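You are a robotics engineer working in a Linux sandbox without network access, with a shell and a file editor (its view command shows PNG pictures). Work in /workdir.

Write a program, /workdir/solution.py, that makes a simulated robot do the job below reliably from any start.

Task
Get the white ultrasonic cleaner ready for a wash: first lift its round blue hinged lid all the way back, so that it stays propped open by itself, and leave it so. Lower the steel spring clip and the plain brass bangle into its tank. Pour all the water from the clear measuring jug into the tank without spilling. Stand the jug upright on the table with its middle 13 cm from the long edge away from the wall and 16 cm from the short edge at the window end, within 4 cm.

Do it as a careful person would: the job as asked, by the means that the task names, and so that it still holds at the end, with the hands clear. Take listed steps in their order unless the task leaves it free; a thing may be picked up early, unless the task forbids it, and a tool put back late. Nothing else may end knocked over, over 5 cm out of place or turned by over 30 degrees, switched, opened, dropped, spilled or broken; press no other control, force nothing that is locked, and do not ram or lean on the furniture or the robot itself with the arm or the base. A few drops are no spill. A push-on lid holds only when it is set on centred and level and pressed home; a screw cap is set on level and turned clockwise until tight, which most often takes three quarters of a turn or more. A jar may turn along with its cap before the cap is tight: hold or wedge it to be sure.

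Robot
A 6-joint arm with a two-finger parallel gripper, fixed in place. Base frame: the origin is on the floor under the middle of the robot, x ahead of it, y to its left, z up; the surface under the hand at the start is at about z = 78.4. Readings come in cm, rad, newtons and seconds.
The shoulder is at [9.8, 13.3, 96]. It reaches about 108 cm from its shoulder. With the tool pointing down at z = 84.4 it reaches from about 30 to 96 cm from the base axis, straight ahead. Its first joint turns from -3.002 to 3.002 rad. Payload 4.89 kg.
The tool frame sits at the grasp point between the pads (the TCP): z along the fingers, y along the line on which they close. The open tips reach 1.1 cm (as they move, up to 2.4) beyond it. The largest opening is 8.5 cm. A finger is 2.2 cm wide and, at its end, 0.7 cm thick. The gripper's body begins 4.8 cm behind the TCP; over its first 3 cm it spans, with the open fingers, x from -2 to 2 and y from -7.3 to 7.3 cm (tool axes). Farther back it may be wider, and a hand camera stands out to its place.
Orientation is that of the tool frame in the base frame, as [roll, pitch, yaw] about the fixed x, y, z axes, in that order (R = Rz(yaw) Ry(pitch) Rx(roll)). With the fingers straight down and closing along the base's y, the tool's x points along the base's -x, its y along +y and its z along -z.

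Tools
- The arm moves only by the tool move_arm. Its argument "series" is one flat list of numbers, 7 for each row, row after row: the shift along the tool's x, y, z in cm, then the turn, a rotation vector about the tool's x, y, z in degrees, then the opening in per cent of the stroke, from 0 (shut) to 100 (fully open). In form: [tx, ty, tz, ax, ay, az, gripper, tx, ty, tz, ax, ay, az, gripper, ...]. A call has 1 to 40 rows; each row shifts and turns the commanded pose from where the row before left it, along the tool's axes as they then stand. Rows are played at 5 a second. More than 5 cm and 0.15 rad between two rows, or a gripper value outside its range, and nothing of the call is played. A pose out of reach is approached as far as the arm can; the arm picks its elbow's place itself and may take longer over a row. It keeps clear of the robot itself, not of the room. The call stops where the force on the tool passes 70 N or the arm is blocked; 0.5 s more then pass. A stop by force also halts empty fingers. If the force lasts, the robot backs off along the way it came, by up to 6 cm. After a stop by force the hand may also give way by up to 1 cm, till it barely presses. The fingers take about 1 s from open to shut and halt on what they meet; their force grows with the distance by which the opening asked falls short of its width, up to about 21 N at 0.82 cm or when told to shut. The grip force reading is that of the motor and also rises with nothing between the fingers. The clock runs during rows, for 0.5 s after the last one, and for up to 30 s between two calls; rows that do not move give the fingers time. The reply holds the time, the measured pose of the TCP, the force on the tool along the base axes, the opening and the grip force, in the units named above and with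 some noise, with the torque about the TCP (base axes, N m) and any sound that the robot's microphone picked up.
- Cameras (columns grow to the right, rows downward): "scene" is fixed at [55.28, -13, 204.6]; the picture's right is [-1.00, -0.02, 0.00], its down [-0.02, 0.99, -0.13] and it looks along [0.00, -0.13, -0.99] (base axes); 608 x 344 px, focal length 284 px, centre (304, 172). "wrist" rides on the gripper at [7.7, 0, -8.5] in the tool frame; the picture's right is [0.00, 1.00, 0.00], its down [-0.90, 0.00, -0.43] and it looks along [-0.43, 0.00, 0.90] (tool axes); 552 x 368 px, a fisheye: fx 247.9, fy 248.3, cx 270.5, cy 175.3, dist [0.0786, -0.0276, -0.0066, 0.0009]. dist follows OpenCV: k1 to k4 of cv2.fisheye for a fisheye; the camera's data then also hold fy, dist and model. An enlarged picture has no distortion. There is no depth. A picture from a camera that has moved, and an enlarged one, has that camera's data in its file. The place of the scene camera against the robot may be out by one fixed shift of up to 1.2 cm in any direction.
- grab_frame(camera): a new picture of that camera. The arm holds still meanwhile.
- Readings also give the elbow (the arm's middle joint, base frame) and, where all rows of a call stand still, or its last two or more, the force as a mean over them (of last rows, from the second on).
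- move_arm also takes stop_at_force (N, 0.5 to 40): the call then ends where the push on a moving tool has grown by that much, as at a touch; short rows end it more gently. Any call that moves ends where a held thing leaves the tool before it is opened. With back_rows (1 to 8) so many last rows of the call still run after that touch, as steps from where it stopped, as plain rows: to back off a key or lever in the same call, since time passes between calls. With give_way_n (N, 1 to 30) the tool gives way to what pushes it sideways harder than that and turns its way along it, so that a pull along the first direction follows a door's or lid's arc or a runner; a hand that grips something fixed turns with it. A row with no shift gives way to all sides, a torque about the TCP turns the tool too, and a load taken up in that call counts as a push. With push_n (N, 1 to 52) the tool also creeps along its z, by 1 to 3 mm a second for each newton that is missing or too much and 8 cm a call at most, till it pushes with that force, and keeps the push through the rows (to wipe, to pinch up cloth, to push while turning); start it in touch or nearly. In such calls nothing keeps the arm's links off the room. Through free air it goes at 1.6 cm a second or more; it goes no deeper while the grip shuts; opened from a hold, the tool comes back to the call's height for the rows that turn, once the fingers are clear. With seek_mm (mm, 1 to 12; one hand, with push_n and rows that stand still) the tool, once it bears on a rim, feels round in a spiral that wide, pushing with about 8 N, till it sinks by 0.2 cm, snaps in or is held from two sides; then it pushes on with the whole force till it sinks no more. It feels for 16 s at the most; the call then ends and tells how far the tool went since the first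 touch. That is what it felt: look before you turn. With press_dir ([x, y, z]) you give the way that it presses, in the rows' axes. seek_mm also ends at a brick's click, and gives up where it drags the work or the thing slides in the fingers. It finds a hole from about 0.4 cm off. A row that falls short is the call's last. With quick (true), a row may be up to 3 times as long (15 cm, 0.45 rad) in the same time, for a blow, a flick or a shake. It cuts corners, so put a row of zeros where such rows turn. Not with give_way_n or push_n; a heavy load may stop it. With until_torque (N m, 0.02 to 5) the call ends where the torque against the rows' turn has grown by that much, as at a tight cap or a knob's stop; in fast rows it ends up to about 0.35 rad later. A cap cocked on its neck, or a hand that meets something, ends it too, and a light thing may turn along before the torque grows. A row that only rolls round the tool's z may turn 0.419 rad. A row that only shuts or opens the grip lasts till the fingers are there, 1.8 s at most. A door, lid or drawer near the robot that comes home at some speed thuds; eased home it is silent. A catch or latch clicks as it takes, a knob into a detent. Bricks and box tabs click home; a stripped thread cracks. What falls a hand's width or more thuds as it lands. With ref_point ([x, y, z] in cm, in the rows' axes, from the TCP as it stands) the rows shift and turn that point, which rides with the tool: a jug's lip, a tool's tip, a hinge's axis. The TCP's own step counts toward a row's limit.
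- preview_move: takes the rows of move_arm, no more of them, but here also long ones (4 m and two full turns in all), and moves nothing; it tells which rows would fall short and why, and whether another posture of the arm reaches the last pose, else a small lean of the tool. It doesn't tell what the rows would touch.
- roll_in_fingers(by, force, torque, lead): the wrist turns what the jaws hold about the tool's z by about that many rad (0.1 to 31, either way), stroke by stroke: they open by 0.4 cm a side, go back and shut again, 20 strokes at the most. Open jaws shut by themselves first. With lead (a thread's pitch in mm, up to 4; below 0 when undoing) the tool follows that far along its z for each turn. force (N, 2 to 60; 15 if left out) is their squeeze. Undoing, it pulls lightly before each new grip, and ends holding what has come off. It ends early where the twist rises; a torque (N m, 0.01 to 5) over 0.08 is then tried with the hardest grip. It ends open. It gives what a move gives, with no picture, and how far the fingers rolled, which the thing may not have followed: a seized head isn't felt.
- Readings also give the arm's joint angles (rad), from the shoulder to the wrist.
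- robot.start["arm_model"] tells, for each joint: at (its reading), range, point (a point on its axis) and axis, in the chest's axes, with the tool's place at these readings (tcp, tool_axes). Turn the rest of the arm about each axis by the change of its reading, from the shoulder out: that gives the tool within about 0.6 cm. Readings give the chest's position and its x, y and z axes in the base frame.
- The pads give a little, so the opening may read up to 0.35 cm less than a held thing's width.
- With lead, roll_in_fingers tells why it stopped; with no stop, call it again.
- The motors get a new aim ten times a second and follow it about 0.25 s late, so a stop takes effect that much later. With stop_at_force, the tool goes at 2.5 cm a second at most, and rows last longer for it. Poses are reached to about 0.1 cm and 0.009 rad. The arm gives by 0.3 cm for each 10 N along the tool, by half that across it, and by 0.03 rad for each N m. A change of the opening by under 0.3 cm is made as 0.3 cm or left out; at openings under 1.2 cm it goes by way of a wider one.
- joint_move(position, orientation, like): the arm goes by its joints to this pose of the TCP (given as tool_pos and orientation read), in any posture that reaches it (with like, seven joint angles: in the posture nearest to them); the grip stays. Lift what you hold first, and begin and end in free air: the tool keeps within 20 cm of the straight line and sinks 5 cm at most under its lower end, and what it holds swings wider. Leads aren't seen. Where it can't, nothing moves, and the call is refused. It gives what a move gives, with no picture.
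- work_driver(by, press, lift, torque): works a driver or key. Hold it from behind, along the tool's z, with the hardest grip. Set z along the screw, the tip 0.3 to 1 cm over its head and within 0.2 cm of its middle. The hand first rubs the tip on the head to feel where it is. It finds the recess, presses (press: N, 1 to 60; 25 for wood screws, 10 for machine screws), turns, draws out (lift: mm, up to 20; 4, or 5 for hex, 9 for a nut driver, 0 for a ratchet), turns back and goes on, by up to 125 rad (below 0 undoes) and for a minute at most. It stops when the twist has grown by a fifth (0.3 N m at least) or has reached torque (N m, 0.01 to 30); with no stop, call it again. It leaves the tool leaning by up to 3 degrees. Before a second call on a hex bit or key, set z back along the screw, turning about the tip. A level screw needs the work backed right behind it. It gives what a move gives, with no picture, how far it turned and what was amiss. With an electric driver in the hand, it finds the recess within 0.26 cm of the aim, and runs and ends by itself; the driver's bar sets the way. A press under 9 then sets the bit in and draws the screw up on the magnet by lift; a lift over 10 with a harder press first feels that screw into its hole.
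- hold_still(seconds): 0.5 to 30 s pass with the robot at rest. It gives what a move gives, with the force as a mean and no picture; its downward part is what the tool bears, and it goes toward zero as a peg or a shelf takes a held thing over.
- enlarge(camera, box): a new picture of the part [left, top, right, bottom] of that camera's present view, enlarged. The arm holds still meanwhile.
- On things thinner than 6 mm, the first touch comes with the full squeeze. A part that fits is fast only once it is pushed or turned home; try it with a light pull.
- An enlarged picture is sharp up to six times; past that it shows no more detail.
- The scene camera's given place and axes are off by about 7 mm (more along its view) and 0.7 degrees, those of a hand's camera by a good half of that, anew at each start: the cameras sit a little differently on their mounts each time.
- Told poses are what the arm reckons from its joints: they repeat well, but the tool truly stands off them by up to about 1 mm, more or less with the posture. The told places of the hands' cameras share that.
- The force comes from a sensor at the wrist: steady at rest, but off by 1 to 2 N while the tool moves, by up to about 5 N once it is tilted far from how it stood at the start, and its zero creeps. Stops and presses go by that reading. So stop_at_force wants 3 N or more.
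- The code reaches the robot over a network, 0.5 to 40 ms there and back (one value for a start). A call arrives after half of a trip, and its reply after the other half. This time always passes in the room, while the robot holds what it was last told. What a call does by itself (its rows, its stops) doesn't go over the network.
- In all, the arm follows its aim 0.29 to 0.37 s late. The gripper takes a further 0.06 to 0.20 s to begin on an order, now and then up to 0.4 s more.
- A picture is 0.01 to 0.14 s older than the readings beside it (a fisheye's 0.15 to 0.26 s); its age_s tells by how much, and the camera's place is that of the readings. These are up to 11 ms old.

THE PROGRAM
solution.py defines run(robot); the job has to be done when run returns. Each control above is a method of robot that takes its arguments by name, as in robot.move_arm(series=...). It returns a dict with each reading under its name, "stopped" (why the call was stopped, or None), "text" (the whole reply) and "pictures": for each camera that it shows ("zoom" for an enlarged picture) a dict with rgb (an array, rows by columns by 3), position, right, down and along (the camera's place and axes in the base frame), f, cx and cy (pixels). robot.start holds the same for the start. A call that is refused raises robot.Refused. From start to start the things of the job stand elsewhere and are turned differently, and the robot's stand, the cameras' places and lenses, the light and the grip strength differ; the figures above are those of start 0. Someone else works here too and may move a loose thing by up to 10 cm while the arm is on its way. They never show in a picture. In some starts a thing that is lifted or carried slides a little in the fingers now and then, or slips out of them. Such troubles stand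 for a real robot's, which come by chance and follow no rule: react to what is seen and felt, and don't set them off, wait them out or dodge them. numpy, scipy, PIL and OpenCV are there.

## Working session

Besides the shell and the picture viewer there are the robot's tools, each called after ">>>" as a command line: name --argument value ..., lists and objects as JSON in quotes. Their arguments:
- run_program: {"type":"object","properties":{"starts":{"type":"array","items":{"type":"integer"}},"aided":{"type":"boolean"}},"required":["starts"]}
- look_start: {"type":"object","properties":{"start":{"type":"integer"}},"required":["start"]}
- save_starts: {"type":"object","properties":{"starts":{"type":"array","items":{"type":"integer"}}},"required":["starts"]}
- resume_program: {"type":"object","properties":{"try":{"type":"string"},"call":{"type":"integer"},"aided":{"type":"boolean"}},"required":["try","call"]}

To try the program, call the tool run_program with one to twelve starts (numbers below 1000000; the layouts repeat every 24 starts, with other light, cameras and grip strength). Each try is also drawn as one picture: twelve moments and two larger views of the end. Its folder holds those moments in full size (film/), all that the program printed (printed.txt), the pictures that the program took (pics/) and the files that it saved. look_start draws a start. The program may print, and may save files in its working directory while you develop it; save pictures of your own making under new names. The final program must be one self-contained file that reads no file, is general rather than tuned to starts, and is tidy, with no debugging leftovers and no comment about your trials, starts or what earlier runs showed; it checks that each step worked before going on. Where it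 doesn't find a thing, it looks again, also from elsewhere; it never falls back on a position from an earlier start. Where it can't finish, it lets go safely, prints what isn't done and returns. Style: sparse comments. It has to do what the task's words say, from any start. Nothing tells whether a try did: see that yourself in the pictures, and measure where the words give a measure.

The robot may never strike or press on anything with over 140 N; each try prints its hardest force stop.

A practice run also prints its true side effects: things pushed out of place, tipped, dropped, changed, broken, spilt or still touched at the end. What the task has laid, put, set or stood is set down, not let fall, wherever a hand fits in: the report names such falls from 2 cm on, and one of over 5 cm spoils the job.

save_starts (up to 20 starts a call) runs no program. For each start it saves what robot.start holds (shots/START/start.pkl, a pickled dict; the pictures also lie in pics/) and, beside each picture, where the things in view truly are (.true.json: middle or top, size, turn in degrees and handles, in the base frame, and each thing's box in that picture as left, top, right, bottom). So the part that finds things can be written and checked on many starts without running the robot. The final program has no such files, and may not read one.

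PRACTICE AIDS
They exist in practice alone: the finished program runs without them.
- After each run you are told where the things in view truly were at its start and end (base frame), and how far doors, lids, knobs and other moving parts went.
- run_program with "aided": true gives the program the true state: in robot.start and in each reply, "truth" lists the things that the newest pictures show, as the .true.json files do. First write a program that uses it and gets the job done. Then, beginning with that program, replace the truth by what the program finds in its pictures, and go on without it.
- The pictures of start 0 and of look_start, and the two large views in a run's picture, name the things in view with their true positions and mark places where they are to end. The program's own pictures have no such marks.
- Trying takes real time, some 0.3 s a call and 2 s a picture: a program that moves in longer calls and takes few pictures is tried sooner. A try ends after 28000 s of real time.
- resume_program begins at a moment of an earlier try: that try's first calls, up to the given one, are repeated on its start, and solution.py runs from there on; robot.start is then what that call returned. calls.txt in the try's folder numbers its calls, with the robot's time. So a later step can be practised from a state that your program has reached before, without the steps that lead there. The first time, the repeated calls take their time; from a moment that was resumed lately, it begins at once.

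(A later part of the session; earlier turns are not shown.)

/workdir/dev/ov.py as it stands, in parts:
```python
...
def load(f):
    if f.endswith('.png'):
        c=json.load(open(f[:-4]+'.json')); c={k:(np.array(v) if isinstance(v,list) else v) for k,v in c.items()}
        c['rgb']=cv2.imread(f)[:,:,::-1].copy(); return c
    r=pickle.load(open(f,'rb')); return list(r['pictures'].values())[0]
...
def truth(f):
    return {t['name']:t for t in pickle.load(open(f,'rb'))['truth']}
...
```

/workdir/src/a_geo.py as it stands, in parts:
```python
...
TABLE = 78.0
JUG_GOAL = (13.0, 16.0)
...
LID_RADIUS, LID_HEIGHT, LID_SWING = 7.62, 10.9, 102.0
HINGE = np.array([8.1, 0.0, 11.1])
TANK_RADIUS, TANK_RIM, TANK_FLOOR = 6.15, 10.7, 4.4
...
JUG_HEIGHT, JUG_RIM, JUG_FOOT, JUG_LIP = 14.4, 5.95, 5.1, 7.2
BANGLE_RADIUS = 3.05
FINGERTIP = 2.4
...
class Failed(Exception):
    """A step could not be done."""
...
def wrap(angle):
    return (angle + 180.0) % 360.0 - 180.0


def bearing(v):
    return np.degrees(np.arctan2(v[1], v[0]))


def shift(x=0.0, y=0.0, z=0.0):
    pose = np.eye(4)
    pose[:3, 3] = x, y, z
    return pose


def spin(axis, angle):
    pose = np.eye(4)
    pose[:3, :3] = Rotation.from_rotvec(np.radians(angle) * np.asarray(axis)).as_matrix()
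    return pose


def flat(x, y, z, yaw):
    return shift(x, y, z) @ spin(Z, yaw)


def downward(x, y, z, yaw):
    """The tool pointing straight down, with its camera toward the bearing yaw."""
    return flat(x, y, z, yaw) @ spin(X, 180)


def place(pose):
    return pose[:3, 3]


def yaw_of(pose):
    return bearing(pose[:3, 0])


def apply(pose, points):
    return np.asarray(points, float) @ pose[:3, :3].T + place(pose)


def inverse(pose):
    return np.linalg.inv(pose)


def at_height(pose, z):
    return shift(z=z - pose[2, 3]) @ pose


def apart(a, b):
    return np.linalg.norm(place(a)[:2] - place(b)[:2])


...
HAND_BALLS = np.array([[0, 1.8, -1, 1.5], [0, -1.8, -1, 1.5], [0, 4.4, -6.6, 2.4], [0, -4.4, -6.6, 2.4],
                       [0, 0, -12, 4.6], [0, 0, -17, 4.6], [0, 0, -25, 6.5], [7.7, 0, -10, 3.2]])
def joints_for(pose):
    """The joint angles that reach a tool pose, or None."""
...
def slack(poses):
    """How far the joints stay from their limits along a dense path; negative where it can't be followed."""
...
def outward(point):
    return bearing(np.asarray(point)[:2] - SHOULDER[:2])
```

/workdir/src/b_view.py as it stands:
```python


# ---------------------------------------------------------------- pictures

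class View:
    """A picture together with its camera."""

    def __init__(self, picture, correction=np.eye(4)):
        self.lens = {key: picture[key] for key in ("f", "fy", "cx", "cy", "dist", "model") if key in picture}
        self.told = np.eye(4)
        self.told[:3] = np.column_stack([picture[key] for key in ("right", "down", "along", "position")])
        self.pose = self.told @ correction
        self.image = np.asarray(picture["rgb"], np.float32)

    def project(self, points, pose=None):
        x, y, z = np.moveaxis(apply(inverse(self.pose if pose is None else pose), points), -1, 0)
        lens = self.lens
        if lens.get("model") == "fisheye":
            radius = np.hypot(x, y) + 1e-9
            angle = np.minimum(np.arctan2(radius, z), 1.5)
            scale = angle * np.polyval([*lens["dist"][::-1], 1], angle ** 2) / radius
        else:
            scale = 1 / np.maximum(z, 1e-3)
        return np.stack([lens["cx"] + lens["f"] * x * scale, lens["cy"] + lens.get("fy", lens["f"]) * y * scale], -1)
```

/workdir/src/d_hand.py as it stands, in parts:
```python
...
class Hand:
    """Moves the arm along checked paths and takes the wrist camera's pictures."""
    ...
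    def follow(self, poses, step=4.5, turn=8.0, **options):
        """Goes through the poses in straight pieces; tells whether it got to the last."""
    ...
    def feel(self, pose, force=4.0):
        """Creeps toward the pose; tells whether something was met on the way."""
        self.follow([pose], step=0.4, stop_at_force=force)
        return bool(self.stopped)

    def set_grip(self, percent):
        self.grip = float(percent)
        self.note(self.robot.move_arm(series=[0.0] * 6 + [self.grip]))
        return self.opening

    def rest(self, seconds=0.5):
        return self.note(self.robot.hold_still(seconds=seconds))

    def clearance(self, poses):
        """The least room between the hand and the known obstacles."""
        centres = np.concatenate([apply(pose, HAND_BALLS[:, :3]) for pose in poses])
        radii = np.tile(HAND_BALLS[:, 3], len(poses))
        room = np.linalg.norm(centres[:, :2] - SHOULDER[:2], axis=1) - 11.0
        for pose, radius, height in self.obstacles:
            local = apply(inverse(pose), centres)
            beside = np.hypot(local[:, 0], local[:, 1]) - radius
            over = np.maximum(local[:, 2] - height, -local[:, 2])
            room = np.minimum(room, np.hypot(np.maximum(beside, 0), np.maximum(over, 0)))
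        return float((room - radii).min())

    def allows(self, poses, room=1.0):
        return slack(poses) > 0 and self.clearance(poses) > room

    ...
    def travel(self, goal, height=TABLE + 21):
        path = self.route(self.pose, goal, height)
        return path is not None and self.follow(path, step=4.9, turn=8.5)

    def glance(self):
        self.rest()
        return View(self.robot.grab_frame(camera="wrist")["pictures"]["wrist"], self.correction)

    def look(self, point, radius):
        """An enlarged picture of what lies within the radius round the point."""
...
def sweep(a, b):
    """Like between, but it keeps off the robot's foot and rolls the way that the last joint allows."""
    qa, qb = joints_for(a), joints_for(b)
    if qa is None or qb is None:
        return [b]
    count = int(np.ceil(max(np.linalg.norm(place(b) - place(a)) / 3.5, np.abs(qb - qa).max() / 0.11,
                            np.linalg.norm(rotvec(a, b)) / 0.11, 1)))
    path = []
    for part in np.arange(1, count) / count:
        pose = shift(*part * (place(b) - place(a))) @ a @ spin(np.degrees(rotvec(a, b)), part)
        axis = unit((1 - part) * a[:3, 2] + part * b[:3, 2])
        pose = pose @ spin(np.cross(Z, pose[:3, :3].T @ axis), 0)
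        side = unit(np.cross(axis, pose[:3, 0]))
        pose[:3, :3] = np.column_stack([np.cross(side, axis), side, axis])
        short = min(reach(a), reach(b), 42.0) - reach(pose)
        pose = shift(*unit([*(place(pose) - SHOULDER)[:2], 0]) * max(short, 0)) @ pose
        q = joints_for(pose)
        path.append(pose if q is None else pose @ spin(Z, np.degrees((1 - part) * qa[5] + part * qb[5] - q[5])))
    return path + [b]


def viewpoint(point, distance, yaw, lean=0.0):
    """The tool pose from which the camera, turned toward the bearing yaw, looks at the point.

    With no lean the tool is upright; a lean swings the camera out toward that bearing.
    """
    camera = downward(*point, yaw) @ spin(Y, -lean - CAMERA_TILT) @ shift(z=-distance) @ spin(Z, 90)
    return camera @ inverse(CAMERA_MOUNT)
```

```bash
cd /workdir && python - <<'E'
s=open('src/d_hand.py').read()
s=s.replace("        pose = pose @ spin(np.cross(Z, pose[:3, :3].T @ axis), 0)\n","")
s=s.replace('''    def clearance(self, poses):
        """The least room between the hand and the known obstacles."""
        centres = np.concatenate([apply(pose, HAND_BALLS[:, :3]) for pose in poses])
        radii = np.tile(HAND_BALLS[:, 3], len(poses))''','''    def clearance(self, poses, balls=HAND_BALLS):
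        """The least room between the known obstacles and the balls as they ride on the poses."""
        centres = np.concatenate([apply(pose, balls[:, :3]) for pose in poses])
        radii = np.tile(balls[:, 3], len(poses))''')
open('src/d_hand.py','w').write(s)
E
cat > src/aided_task.py <<'E'


JUG_BALLS = np.array([[0, 0, 5.6, 5.6], [0, 0, 11, 6.3], [-8.5, 0, 11, 2.5], [-8.5, 0, 7, 2.5], [6, 0, 13.5, 1.5]])
JUG_LIFT = 13.5

def rim_grasp(angle, lean, side, depth=2.1):
    return (spin(Z, angle) @ shift(JUG_RIM - 0.06 * depth, 0, JUG_HEIGHT - depth) @ spin(Y, 3.5) @ spin(X, lean)
            @ downward(0, 0, 0, 90 * side))

def pouring(cleaner, heading, tilt):
    back = np.interp(tilt, [0, 55], [5, 2.5])
    height = np.interp(tilt, [0, 30, 55, 75], [JUG_HEIGHT + JUG_LIFT, 22.5, 16.7, 13.5])
    return cleaner @ shift(-0.7) @ spin(Z, heading) @ shift(-back, 0, height) @ spin(Y, tilt) @ shift(-JUG_LIP, 0, -JUG_HEIGHT)

def upright_path(stops, swing):
    """Upright poses through the stops; the whole swing in yaw is made after the second stop's start"""
    points = [place(stops[0])]
    for stop in stops[1:]:
        count = int(np.ceil(max(np.linalg.norm(place(stop) - points[-1]) / 3.0, 1)))
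        points += list(np.linspace(points[-1], place(stop), count + 1)[1:])
    points = np.array(points)
    run = np.concatenate([[0], np.cumsum(np.linalg.norm(np.diff(points[:, :2], axis=0), axis=1))])
    start = min(10.0, run[-1] / 3)
    part = np.clip((run - start) / max(run[-1] - start, 1e-6), 0, 1)
    return [flat(*p, yaw_of(stops[0]) + swing * k) for p, k in zip(points, part)]

class Job:
    def __init__(self, robot):
        self.robot = robot
        self.hand = Hand(robot)

    def t_cleaner(self):
        T = self.robot.T
        return flat(*T['lid of the ultrasonic cleaner']['c0'][:2], TABLE, T['ultrasonic cleaner']['yaw'] + 90)
    def t_clip(self):
        J = self.robot.T['jaw of the spring clip']
        return flat(*J['pivot'][:2], self.robot.T['spring clip']['foot_top_z'][0], bearing(J['axis']) - 90)
    def t_bangle(self):
        B = self.robot.T['brass bangle']; return flat(*B['centre'][:2], B['foot_top_z'][0], 0)
    def t_jug(self):
        J = self.robot.T['water jug']; return flat(*J['centre'][:2], TABLE, J['yaw'] + 180) @ shift(1.4)
    def t_table(self):
        J = self.robot.T['work table']; return flat(*J['centre'][:2], TABLE, J['yaw'] + 90) @ shift(-42.5, -90)

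    def go(self, pose, **kw):
        ok = self.hand.travel(pose, **kw)
        if not ok: LOG('!! travel failed', np.round(place(pose), 1), joints_for(pose), self.hand.stopped)
        return ok

    def find_cleaner(self):
        hand = self.hand
        self.cleaner = self.t_cleaner()
        self.table = self.t_table()
        lid = apply(self.cleaner, [0, 0, LID_HEIGHT]); home = outward(lid) + 180
        for k, (distance, yaw, lean) in enumerate([(40, 0, 0), (25, -80, 0), (27, 0, 15), (25, 80, 0), (32, 80, -15), (25, 160, 0)]):
            self.go(viewpoint(lid, distance, home + yaw, lean))
            TAG('lid%d' % k)
            if k == 0: hand.glance()
            hand.look(lid, 12.5)
        hand.obstacles = [(self.cleaner, LID_RADIUS, LID_HEIGHT), (self.cleaner @ shift(-7), 6.0, 6.0)]

    def survey(self):
        hand = self.hand
        for k, y in enumerate((-34, -4, 28, 60)):
            spot = apply(self.cleaner, [-14, y, 0])
            for pull in range(0, 30, 3):
                pose = viewpoint(spot, 47, yaw_of(self.cleaner) + 90, -12)
                pose = shift(*apply(self.cleaner, [-pull, 0, 0]) - place(self.cleaner)) @ pose
                if slack([pose]) > 0.05: break
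            self.go(pose); TAG('survey%d' % k); hand.glance()
            for x in (-31, 5): hand.look(apply(self.cleaner, [x, y, 0]), 21)

    def open_lid(self):
        hand = self.hand
        def tab(angle, back=0.0):
            point = apply(self.cleaner @ shift(*HINGE) @ spin(Y, angle), [-17.4, 0, -0.1])
            return downward(*point, yaw_of(self.cleaner) + 180) @ spin(Y, angle / 4 - 40) @ shift(z=-1.7 - back)
        for attempt in range(3):
            hand.set_grip(55)
            self.go(tab(0, 6)); TAG('tab'); hand.look(apply(self.cleaner, [-3, 0, LID_HEIGHT]), 9)
            LOG('feel', hand.feel(tab(0), 5)); LOG('tab grip', hand.set_grip(0))
            ok = hand.follow([tab(a) for a in np.linspace(0, 98.5, 40)[1:]])
            LOG('lid swung', ok, hand.opening, hand.stopped)
            hand.set_grip(55); hand.follow([hand.pose @ shift(z=-6)])
            hand.obstacles.append((self.cleaner @ shift(*HINGE) @ spin(Y, LID_SWING) @ shift(-8.6, 0, -0.8), 8.2, 1.0))
            hand.set_grip(100)
            self.go(viewpoint(apply(self.cleaner, [2, 0, 15]), 36, yaw_of(self.cleaner) + 180, 15)); TAG('open'); hand.look(apply(self.cleaner, [2, 0, 15]), 15)
            if self.robot.T['lid of the ultrasonic cleaner']['now'] > 95: return
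        raise Failed('lid')

    def see_tank(self, tag):
        self.hand.set_grip(100)
        mouth = apply(self.cleaner, [0, 0, 8])
        self.go(viewpoint(mouth, 30, yaw_of(self.cleaner) + 180, -10)); TAG(tag); self.hand.look(mouth, 9)

    def small_grasps(self, name, thing):
        if name == 'clip':
            return [thing @ downward(1.6, 0, FINGERTIP, yaw) for yaw in (180, 0)]
        base = flat(*place(thing), yaw_of(self.cleaner))
        return [base @ spin(Z, a) @ downward(BANGLE_RADIUS, 0, FINGERTIP, 90 * s) for a, s in
                [(90, 1), (-90, -1), (45, 1), (-45, -1), (0, 1), (0, -1), (135, 1), (-135, -1)]]

    def put_in(self, name):
        hand = self.hand; truth = self.t_clip if name == 'clip' else self.t_bangle
        for attempt in range(5):
            thing = truth()
            grasp = next((g for g in self.small_grasps(name, thing) if hand.allows([g, shift(z=14) @ g])), None)
            if grasp is None: raise Failed('no grasp')
            hand.set_grip(55 if name == 'clip' else 35)
            self.go(shift(z=14) @ grasp); TAG(name + '_hi'); hand.glance(); hand.look(place(thing), 8)
            if apart(truth(), thing) > 0.5: LOG('MOVED at hi'); continue
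            hand.follow([shift(z=4) @ grasp]); TAG(name + '_lo'); hand.look(place(thing), 6)
            if apart(truth(), thing) > 0.5: LOG('MOVED at lo'); continue
            hand.follow([shift(z=1.5) @ grasp])
            met = hand.feel(shift(z=-1) @ grasp); LOG('touch', met, hand.pose[2, 3] - grasp[2, 3])
            hand.follow([shift(z=0.3) @ hand.pose])
            LOG(name, 'grip', hand.set_grip(0))
            held = inverse(hand.pose) @ thing
            ok = hand.follow([shift(z=3) @ hand.pose], step=1.5); LOG('lift', ok, hand.opening)
            ok = ok and hand.follow([at_height(hand.pose, TABLE + 17)], step=3)
            TAG(name + '_held'); hand.look(apply(hand.pose, [1, 0, 2]), 6)
            if not ok or hand.opening < 0.5: LOG('LOST at lift'); hand.set_grip(60); hand.travel(at_height(hand.pose, TABLE + 25)); TAG(name + '_lost'); hand.glance(); continue
            if name == 'clip': over = self.cleaner @ downward(1.5, 0, 17, 180)
            else: over = self.cleaner @ downward(0.5, -np.sign(-held[1, 3]) * -1.9, 17, 180)
            x, y, _ = place(inverse(self.cleaner) @ hand.pose)
            ok = True
            if x > -1: ok = self.go(self.cleaner @ downward(-1, np.clip(y, -20, 20), 17, 180), height=TABLE + 17)
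            ok = ok and self.go(over, height=TABLE + 17)
            TAG(name + '_over'); hand.look(apply(self.cleaner, [0, 0, 10.7]), 9)
            if not ok or hand.opening < 0.5: LOG('LOST in carry'); hand.set_grip(60); hand.travel(at_height(hand.pose, TABLE + 35)); TAG(name + '_lost'); hand.glance(); continue
            hand.follow([at_height(over, TABLE + 14)])
            met = hand.feel(at_height(over, TABLE + TANK_FLOOR + FINGERTIP - 0.6)); LOG('tank touch', met, hand.pose[2, 3], hand.opening)
            hand.follow([shift(z=0.15) @ hand.pose])
            hand.set_grip(42 if name == 'clip' else 25)
            hand.follow([over], step=2.5)
            self.see_tank(name + '_in')
            T = self.robot.T['spring clip' if name == 'clip' else 'brass bangle']
            if np.linalg.norm(np.array(T['centre'][:2]) - place(self.cleaner)[:2]) < 5 and T['centre'][2] < 88: return
            LOG('NOT IN')
        raise Failed(name)

    def jug_carry(self, jug, goal, grasp, via=()):
        stops = [jug, shift(z=JUG_LIFT) @ jug, *via, at_height(goal, TABLE + JUG_LIFT)]
        swing = wrap(yaw_of(goal) - yaw_of(jug))
        best = (-1.0, None)
        for way in (swing, swing - np.sign(swing) * 360):
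            path = upright_path(stops, way)
            tools = [p @ grasp for p in path]
            s = slack(tools + [goal @ grasp])
            if s > 0 and self.hand.clearance(tools) > 1.0 and self.hand.clearance(path[5:], JUG_BALLS) > 1.0:
                return s, path
        return best

    def plan_pour(self, jug):
        best = (0.15, None)
        for lean, heading in itertools.product((28, 20), (-90, -100)):
            grasp = rim_grasp(-90, lean, -1)
            s = slack([pouring(self.cleaner, heading, t) @ grasp for t in range(0, 111, 10)])
            y = place(inverse(self.cleaner) @ jug)[1]
            via = [self.cleaner @ shift(-8, np.clip(y, -20, 20), JUG_LIFT)]
            s2, path = self.jug_carry(jug, pouring(self.cleaner, heading, 0), grasp, via)
            if min(s, s2, 0.3) > best[0]: best = (min(s, s2, 0.3), (grasp, heading, path))
        return best[1]

    def plan_stage(self, jug):
        spot = self.table @ flat(14, 30, 0, -90)
        best = (-9, None)
        for angle, lean, side in itertools.product((-130, -110, -90, -65, 65, 90, 110, 130), (0, -15, 15, -30, 30), (1, -1)):
            grasp = rim_grasp(angle, lean, side)
            if slack([jug @ grasp, shift(z=JUG_LIFT) @ jug @ grasp]) <= 0: continue
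            for turn in (0, -35, 35):
                s, path = self.jug_carry(jug, spot @ spin(Z, turn), grasp)
                score = min(s, 0.4) - abs(lean) / 300 - abs(abs(angle) - 90) / 400 - abs(turn) / 500
                if path and score > best[0]: best = (score, (grasp, path)); LOGV = (angle, lean, side, turn, s)
        LOG('stage plan', LOGV)
        return best[1]

    def see_jug(self, jug, tag):
        hand = self.hand; hand.set_grip(100)
        mid = apply(jug, [0, 0, 9]); home = outward(mid) + 180
        for k, (yaw, lean) in enumerate([(0, -10), (-45, 10), (45, 10)]):
            for more in range(0, 40, 5):
                pose = viewpoint(mid, 36, home + yaw, lean + more)
                if slack([pose]) > 0.05: break
            self.go(pose); TAG('%s%d' % (tag, k))
            if k == 0: hand.glance()
            hand.look(mid, 14)

    def take_jug(self, jug, grasp):
        hand = self.hand; hand.set_grip(55)
        pose = jug @ grasp
        self.go(shift(z=7) @ pose); TAG('jug_pre'); hand.glance()
        if apart(self.t_jug(), jug) > 0.8: LOG('MOVED at jug pre'); return False
        met = hand.feel(pose); f0 = hand.rest(1.0)
        LOG('jug grip', met, hand.set_grip(0)); TAG('jug_shut'); hand.glance()
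        ok = hand.follow([shift(z=2) @ pose], step=0.7); f1 = hand.rest(1.0)
        LOG('jug lift', ok, hand.opening, f0['text'][-200:] if False else '', np.array(f1['ft_force']) - f0['ft_force'], np.array(f1['torque']) - f0['torque'])
        TAG('jug_held'); hand.glance()
        if not ok or hand.opening < 0.3: LOG('LOST jug'); hand.set_grip(55); hand.follow([shift(z=8) @ pose]); return False
        return True

    def set_jug(self, goal, grasp):
        hand = self.hand
        hand.follow([shift(z=2.5) @ goal @ grasp], step=2.5); TAG('jug_down'); hand.glance(); f0 = hand.rest(1.0)
        met = hand.feel(shift(z=-1) @ goal @ grasp, 3.5); LOG('jug down', met, hand.pose[2, 3] - (goal @ grasp)[2, 3])
        hand.set_grip(50); hand.follow([shift(z=7) @ hand.pose], step=2.5); f1 = hand.rest(1.0)
        LOG('weight', np.array(f1['ft_force']) - f0['ft_force'])

    def do_jug(self):
        hand = self.hand
        for attempt in range(6):
            self.see_jug(self.t_jug(), 'jug')
            jug = self.t_jug()
            plan = self.plan_pour(jug); LOG('direct', plan is not None)
            if plan is None:
                grasp, path = self.plan_stage(jug)
                if not self.take_jug(jug, grasp): continue
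                ok = hand.follow([p @ grasp for p in path[1:]], step=3.2, turn=6); LOG('carried', ok); TAG('jug_carried'); hand.glance()
                self.set_jug(at_height(path[-1], TABLE), grasp)
                continue
            grasp, heading, path = plan
            if not self.take_jug(jug, grasp): continue
            ok = hand.follow([p @ grasp for p in path[1:]], step=3.2, turn=6); LOG('carried', ok); TAG('pour0'); hand.glance()
            for tilts in (np.arange(3, 46, 3), np.arange(46, 76, 0.75), np.arange(76, 95, 0.75), np.arange(95, 109, 2)):
                ok = hand.follow([pouring(self.cleaner, heading, t) @ grasp for t in tilts]); r = hand.rest(0.5); LOG('tilt', tilts[-1], ok, r['ft_force'], r['torque']); TAG('pour%d' % tilts[-1]); hand.glance()
            hand.rest(2)
            hand.follow([pouring(self.cleaner, heading, t) @ grasp for t in np.arange(105, -1, -5)]); TAG('poured'); hand.glance()
            goal = self.table @ flat(JUG_GOAL[0], JUG_GOAL[1] - 0.7, 0, -90)
            start = pouring(self.cleaner, heading, 0)
            path = upright_path([start, self.cleaner @ shift(-14, 10, JUG_LIFT), shift(z=JUG_LIFT) @ goal], wrap(yaw_of(goal) - yaw_of(start)))
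            ok = hand.follow([p @ grasp for p in path[1:]], step=3.2, turn=6); LOG('carried', ok)
            self.set_jug(goal, grasp)
            self.see_jug(goal, 'end')
            return

def run(robot):
    job = Job(Spy(robot))
    try:
        job.find_cleaner(); job.survey(); job.open_lid(); job.see_tank('tank'); job.put_in('clip'); job.put_in('bangle'); job.do_jug()
    except Failed as e:
        LOG('!! FAILED', e)
    job.robot.close()
E
cat > src/spy.py <<'E'


import json as _json
_LOG = open('log.txt', 'w'); _TAG = ['']
def LOG(*a):
    line = ' '.join(str(np.round(x, 2)) if isinstance(x, (float, np.ndarray)) else str(x) for x in a)
    _LOG.write(line + '\n'); _LOG.flush()
    if any(w in line for w in ('!!', 'MOVED', 'LOST', 'NOT IN', 'STOP')): print(line[:150])
def TAG(t): _TAG[0] = t
class Spy:
    def __init__(s, robot):
        s.r = robot; s.start = robot.start; s.Refused = robot.Refused; s.T = {}; s.n = 0; s.meta = []; s.last = {}; s.state = robot.start
        s.take(robot.start, 'start')
    def close(s): _json.dump(s.meta, open('meta.json', 'w'))
    def take(s, rep, name):
        if 'tool_pos' in rep: s.state = rep
        for t in rep.get('truth') or []:
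            t = dict(t); old = s.T.get(t['name'])
            t['c0'] = old['c0'] if old else t['centre']; s.T[t['name']] = t
        pose = shift(*s.state['tool_pos']); pose[:3, :3] = Rotation.from_euler('xyz', s.state['orientation']).as_matrix()
        line = '  [%d %s t%.1f %s op %.2f]' % (s.n, name + ':' + _TAG[0] if rep.get('pictures') else name, s.state['t'], s.state['tool_pos'], s.state['opening'])
        if rep.get('stopped'): line += ' stopped: ' + rep['stopped']
        for k in rep:
            if k not in ('stopped','text','t','tool_pos','orientation','ft_force','torque','opening','grip_force','joint angles','elbow','chest position','chest axes','pictures','arm_model','truth','taken','mean force'): line += ' %s=%s' % (k, rep[k])
        for t in rep.get('truth') or []:
            if t['name'] in ('spring clip', 'brass bangle', 'water jug', 'lid of the ultrasonic cleaner', 'ultrasonic cleaner'):
                now = (t['centre'], t.get('yaw'), t.get('tilt'), t.get('now'))
                if s.last.get(t['name']) != now:
                    line += '\n        %s %s yaw %s tilt %s now %s | in tool %s' % (t['name'][:14], *now, np.round(apply(inverse(pose), t['centre']), 1)); s.last[t['name']] = now
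        _LOG.write(line + '\n'); _LOG.flush()
        if rep.get('pictures'): s.meta.append(dict(n=s.n, tag=_TAG[0], kind=list(rep['pictures']), pose=pose.tolist(), opening=s.state['opening'], truth={k: dict(v) for k, v in s.T.items()}, shown=[t['name'] for t in rep.get('truth') or []]))
        s.n += 1
        return rep
    def __getattr__(s, name):
        return lambda **kw: s.take(getattr(s.r, name)(**kw), name)
E
cat src/a_geo.py src/b_view.py src/d_hand.py src/spy.py src/aided_task.py > solution.py && python -c "import ast;ast.parse(open('solution.py').read())"
```

```text
(no output)
```

>>> run_program --starts '[0]' --aided true

```text
start 0: the program crashed; ended at 84 s after 64 calls; force stops 0; side effects: none; picture: runs/009_start0/film.png
truly, at the start (base frame, cm): lid of the ultrasonic cleaner middle [62.9, -24.0, 89.0], turned to -0.0 degrees (shut 0.0, open 102.0); ultrasonic cleaner middle [61.6, -24.0, 83.3], turned -90.0 degrees; brass bangle middle [39.5, -21.9, 78.4], turned 150.0 degrees; water jug middle [70.5, -45.7, 85.2], turned -63.0 degrees; work table middle [62.5, 25.0, 39.0], turned -90.0 degrees
truly, at the end (base frame, cm): lid of the ultrasonic cleaner middle [72.5, -24.0, 97.2], turned to 100.2 degrees (shut 0.0, open 102.0); spring clip middle [75.5, 26.4, 78.8], turned -90.0 degrees; ultrasonic cleaner middle [61.6, -24.0, 83.3], turned -90.0 degrees; brass bangle middle [39.5, -21.9, 78.4], turned 150.0 degrees; water jug middle [70.5, -45.7, 85.2], turned -63.0 degrees; work table middle [62.5, 25.0, 39.0], turned -90.0 degrees; start key of the ultrasonic cleaner middle [53.3, -23.9, 83.1], slid to -0.0 (shut 0.0, open 0.2); lid middle [51.5, -39.0, 87.4], turned -90.0 degrees; jar of wooden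 beads middle [51.5, -39.0, 82.9], turned -90.0 degrees; bead scale tare button middle [50.4, -9.0, 80.3], slid to -0.0 (shut 0.0, open 0.2); lid middle [51.5, -48.5, 87.4], turned -90.0 degrees; bead scale middle [59.0, -3.5, 79.3], turned -90.0 degrees; jar of turquoise glass beads middle [51.5, -48.5, 82.9], turned -90.0 degrees; bead spoon middle [81.0, -11.0, 79.1], turned 0.0 degrees; ultrasonic cleaner cord middle [87.1, -26.0, 78.8]; half strung turquoise bangle middle [77.6, -2.0, 78.8], turned -90.0 degrees
truly, parts that move: lid of the ultrasonic cleaner turns from 0 (shut) to 102 (open) degrees: -0 at the start, -0 to 100.2 on the way, 100.2 at the end; start key of the ultrasonic cleaner slides from 0 (shut) to 2 (open) mm: -0 at the start, -0 to -0 on the way, -0 at the end; bead scale tare button slides from 0 (shut) to 2 (open) mm: -0 at the start, -0 to -0 on the way, -0 at the end; start key of the UV lamp slides from 0 (shut) to 2 (open) mm: -0 at the start, -0 to -0 on the way, -0 at the end
!! travel failed [ 65.1 -26.1 103. ] [-0.62  0.36  1.43  1.79  1.57 -3.02] None
Traceback (most recent call last):
  File "solution.py", line 574, in run
    job.find_cleaner(); job.survey(); job.open_lid(); job.see_tank('tank'); job.put_in('clip'); job.put_in('bangle'); job.do_jug()
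                                                                            ~~~~~~~~~~^^^^^^^^
  File "solution.py", line 441, in put_in
    thing = truth()
  File "solution.py", line 371, in t_clip
    J = self.robot.T['jaw of the spring clip']
        ~~~~~~~~~~~~^^^^^^^^^^^^^^^^^^^^^^^^^^
KeyError: 'jaw of the spring clip'
```

```bash
cd /workdir && python - <<'E'
s=open('src/aided_task.py').read()
s=s.replace("""        J = self.robot.T['jaw of the spring clip']
        return flat(*J['pivot'][:2], self.robot.T['spring clip']['foot_top_z'][0], bearing(J['axis']) - 90)""","""        J = self.robot.T['spring clip']
        return flat(*J['centre'][:2], J['foot_top_z'][0], J['yaw'] + 90) @ shift(0.2, -0.4) @ spin(Z, -12)""")
s=s.replace("(25, 160, 0)","(25, -160, 0)")
s=s.replace("""            ok = hand.follow([tab(a) for a in np.linspace(0, 98.5, 40)[1:]])
""","""            ok = hand.follow([tab(a) for a in np.linspace(0, 95, 39)[1:]])
            hand.follow([tab(a) for a in np.arange(96, 106)], stop_at_force=4)
""")
open('src/aided_task.py','w').write(s)
E
cat src/a_geo.py src/b_view.py src/d_hand.py src/spy.py src/aided_task.py > solution.py; grep -v '^        ' runs/009_start0/log.txt | head -70 | cut -c1-150; python - <<'E'
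import json
m=json.load(open('/workdir/runs/009_start0/meta.json')) if 0 else None
E
```

```text
  [0 start: t0.0 [45.88, 2.56, 128.62] op 8.51]
  [1 move_arm t2.7 [54.09, -20.31, 116.45] op 8.51] joints allow a turn about the tool's z of=[3.316, -2.793]
  [2 hold_still t3.7 [54.08, -20.28, 116.47] op 8.51]
  [3 grab_frame:lid0 t3.7 [54.08, -20.28, 116.47] op 8.51]
  [4 hold_still t4.7 [54.08, -20.28, 116.47] op 8.51]
  [5 enlarge:lid0 t4.7 [54.08, -20.28, 116.47] op 8.51] 3.50 times; it has an f, cx and cy of its own=
  [6 move_arm t8.6 [63.53, -21.06, 102.89] op 8.51] joints allow a turn about the tool's z of=[1.745, -4.189]
  [7 hold_still t9.6 [63.52, -21.07, 102.9] op 8.51]
  [8 enlarge:lid1 t9.6 [63.52, -21.07, 102.9] op 8.51] 2.11 times; it has an f, cx and cy of its own=
  [9 move_arm t13.5 [55.7, -20.89, 103.21] op 8.51] joints allow a turn about the tool's z of=[3.316, -2.793]
  [10 hold_still t14.5 [55.7, -20.89, 103.2] op 8.51]
  [11 enlarge:lid2 t14.5 [55.7, -20.89, 103.2] op 8.51] 2.30 times; it has an f, cx and cy of its own=
  [12 move_arm t18.1 [61.26, -26.53, 102.98] op 8.51] joints allow a turn about the tool's z of=[4.712, -1.396]
  [13 hold_still t19.1 [61.25, -26.53, 102.99] op 8.51]
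  [14 enlarge:lid3 t19.1 [61.25, -26.53, 102.99] op 8.51] 2.12 times; it has an f, cx and cy of its own=
  [15 move_arm t20.8 [62.5, -24.52, 110.19] op 8.51] joints allow a turn about the tool's z of=[4.538, -1.396]
  [16 hold_still t21.8 [62.49, -24.52, 110.17] op 8.51]
  [17 enlarge:lid4 t21.8 [62.49, -24.52, 110.17] op 8.51] 2.76 times; it has an f, cx and cy of its own=
!! travel failed [ 65.1 -26.1 103. ] [-0.62  0.36  1.43  1.79  1.57 -3.02] None
  [18 hold_still t22.9 [62.49, -24.52, 110.17] op 8.51]
  [19 enlarge:lid5 t22.9 [62.49, -24.52, 110.17] op 8.51] 2.78 times; it has an f, cx and cy of its own=
  [20 move_arm t28.7 [48.99, -52.85, 113.76] op 8.51] joints allow a turn about the tool's z of=[2.618, -3.491]
  [21 hold_still t29.7 [49.0, -52.84, 113.76] op 8.51]
  [22 grab_frame:survey0 t29.7 [49.0, -52.84, 113.76] op 8.51]
  [23 hold_still t30.8 [49.0, -52.84, 113.76] op 8.51]
  [24 enlarge:survey0 t30.8 [49.0, -52.84, 113.76] op 8.51] 2.24 times; it has an f, cx and cy of its own=
  [25 hold_still t31.8 [49.01, -52.83, 113.76] op 8.51]
  [26 enlarge:survey0 t31.8 [49.01, -52.83, 113.76] op 8.51] 2.22 times; it has an f, cx and cy of its own=
  [27 move_arm t34.6 [48.83, -22.74, 113.88] op 8.51] joints allow a turn about the tool's z of=[2.269, -3.665]
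  [28 hold_still t35.7 [48.82, -22.76, 113.89] op 8.51]
  [29 grab_frame:survey1 t35.7 [48.82, -22.76, 113.89] op 8.51]
  [30 hold_still t36.7 [48.82, -22.76, 113.89] op 8.51]
  [31 enlarge:survey1 t36.7 [48.82, -22.76, 113.89] op 8.51] 2.23 times; it has an f, cx and cy of its own=
  [32 hold_still t37.7 [48.82, -22.76, 113.89] op 8.51]
  [33 enlarge:survey1 t37.7 [48.82, -22.76, 113.89] op 8.51] 2.24 times; it has an f, cx and cy of its own=
  [34 move_arm t40.8 [48.81, 9.15, 113.8] op 8.51] joints allow a turn about the tool's z of=[1.571, -4.363]
  [35 hold_still t41.8 [48.8, 9.16, 113.8] op 8.51]
  [36 grab_frame:survey2 t41.8 [48.8, 9.16, 113.8] op 8.51]
  [37 hold_still t42.8 [48.8, 9.16, 113.8] op 8.51]
  [38 enlarge:survey2 t42.8 [48.8, 9.16, 113.8] op 8.51] 2.24 times; it has an f, cx and cy of its own=
  [39 hold_still t43.8 [48.8, 9.16, 113.8] op 8.51]
  [40 enlarge:survey2 t43.8 [48.8, 9.16, 113.8] op 8.51] 2.21 times; it has an f, cx and cy of its own=
  [41 move_arm t46.9 [48.97, 41.19, 113.72] op 8.51] joints allow a turn about the tool's z of=[0.873, -5.061]
  [42 hold_still t47.9 [48.98, 41.16, 113.72] op 8.51]
  [43 grab_frame:survey3 t47.9 [48.98, 41.16, 113.72] op 8.51]
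  [44 hold_still t48.9 [48.98, 41.17, 113.72] op 8.51]
  [45 enlarge:survey3 t48.9 [48.98, 41.17, 113.72] op 8.51] 2.21 times; it has an f, cx and cy of its own=
  [46 hold_still t50.0 [48.98, 41.16, 113.72] op 8.51]
  [47 enlarge:survey3 t50.0 [48.98, 41.16, 113.72] op 8.51] 2.22 times; it has an f, cx and cy of its own=
  [48 move_arm t51.4 [48.98, 41.16, 113.72] op 4.73] joints allow a turn about the tool's z of=[0.873, -5.061]
  [49 move_arm t58.3 [48.54, -24.01, 95.03] op 4.73] joints allow a turn about the tool's z of=[4.014, -1.92]
  [50 hold_still t59.3 [48.54, -24.01, 95.05] op 4.73]
  [51 enlarge:tab t59.3 [48.54, -24.01, 95.05] op 4.73] 2.82 times; it has an f, cx and cy of its own=
  [52 move_arm t63.2 [52.54, -24.05, 90.3] op 4.73] joints allow a turn about the tool's z of=[3.84, -2.094]
feel False
  [53 move_arm t64.4 [52.53, -24.1, 90.31] op 3.19] joints allow a turn about the tool's z of=[3.84, -2.094]
tab grip 3.19
  [54 move_arm t72.9 [73.05, -24.1, 107.78] op 3.19] joints allow a turn about the tool's z of=[3.491, -2.443]
lid swung True 3.19 None
  [55 move_arm t74.0 [73.06, -24.11, 107.89] op 4.64] joints allow a turn about the tool's z of=[3.491, -2.443]
  [56 move_arm t75.0 [71.46, -24.1, 113.68] op 4.64] joints allow a turn about the tool's z of=[3.491, -2.443]
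  [57 move_arm t76.5 [71.54, -24.08, 113.67] op 8.51] joints allow a turn about the tool's z of=[3.491, -2.443]
  [58 move_arm t78.7 [51.13, -24.11, 114.08] op 8.51] joints allow a turn about the tool's z of=[3.84, -2.094]
  [59 hold_still t79.7 [51.15, -24.11, 114.08] op 8.51]
  [60 enlarge:open t79.7 [51.15, -24.11, 114.08] op 8.51] 2.58 times; it has an f, cx and cy of its own=
  [61 move_arm t80.6 [51.15, -24.11, 114.08] op 8.51] joints allow a turn about the tool's z of=[3.84, -2.094]
  [62 move_arm t82.7 [61.0, -23.91, 105.19] op 8.51] joints allow a turn about the tool's z of=[3.491, -2.443]
  [63 hold_still t83.7 [60.98, -23.93, 105.2] op 8.51]
  [64 enlarge:tank t83.7 [60.98, -23.93, 105.2] op 8.51] 3.66 times; it has an f, cx and cy of its own=
```

>>> run_program --starts '[0]' --aided true

```text
start 0: the program ran to its end; ended at 332 s after 231 calls; force stops 0; side effects: none; picture: runs/010_start0/film.png
truly, at the start (base frame, cm): lid of the ultrasonic cleaner middle [62.9, -24.0, 89.0], turned to -0.0 degrees (shut 0.0, open 102.0); ultrasonic cleaner middle [61.6, -24.0, 83.3], turned -90.0 degrees; brass bangle middle [39.5, -21.9, 78.4], turned 150.0 degrees; water jug middle [70.5, -45.7, 85.2], turned -63.0 degrees; work table middle [62.5, 25.0, 39.0], turned -90.0 degrees
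truly, at the end (base frame, cm): lid of the ultrasonic cleaner middle [72.1, -23.9, 97.3], turned to 97.2 degrees (shut 0.0, open 102.0); ultrasonic cleaner middle [61.6, -23.9, 83.3], turned -90.0 degrees; water jug middle [32.9, -48.4, 85.2], turned 88.0 degrees; work table middle [62.5, 25.0, 39.0], turned -90.0 degrees; lid middle [51.5, -48.5, 87.4], turned -90.0 degrees; lid middle [51.5, -39.0, 87.4], turned -90.0 degrees; jar of turquoise glass beads middle [51.5, -48.5, 82.9], turned -90.0 degrees; jar of wooden beads middle [51.5, -39.0, 82.9], turned -90.0 degrees; weighing cup middle [51.5, -58.0, 81.8], turned -90.0 degrees
truly, parts that move: lid of the ultrasonic cleaner turns from 0 (shut) to 102 (open) degrees: -0 at the start, -0 to 97.2 on the way, 97.2 at the end; start key of the ultrasonic cleaner slides from 0 (shut) to 2 (open) mm: -0 at the start, -0 to -0 on the way, -0 at the end; bead scale tare button slides from 0 (shut) to 2 (open) mm: -0 at the start, -0 to -0 on the way, -0 at the end; start key of the UV lamp slides from 0 (shut) to 2 (open) mm: -0 at the start, -0 to -0 on the way, -0 at the end; jaw of the spring clip turns from 0 (shut) to 32 (open) degrees: -0 at the start, -0 to -0 on the way, -0 at the end; desk lamp switch slides from 0 (shut) to 2 (open) mm: -0 at the start, -0 to -0 on the way, -0 at the end
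```

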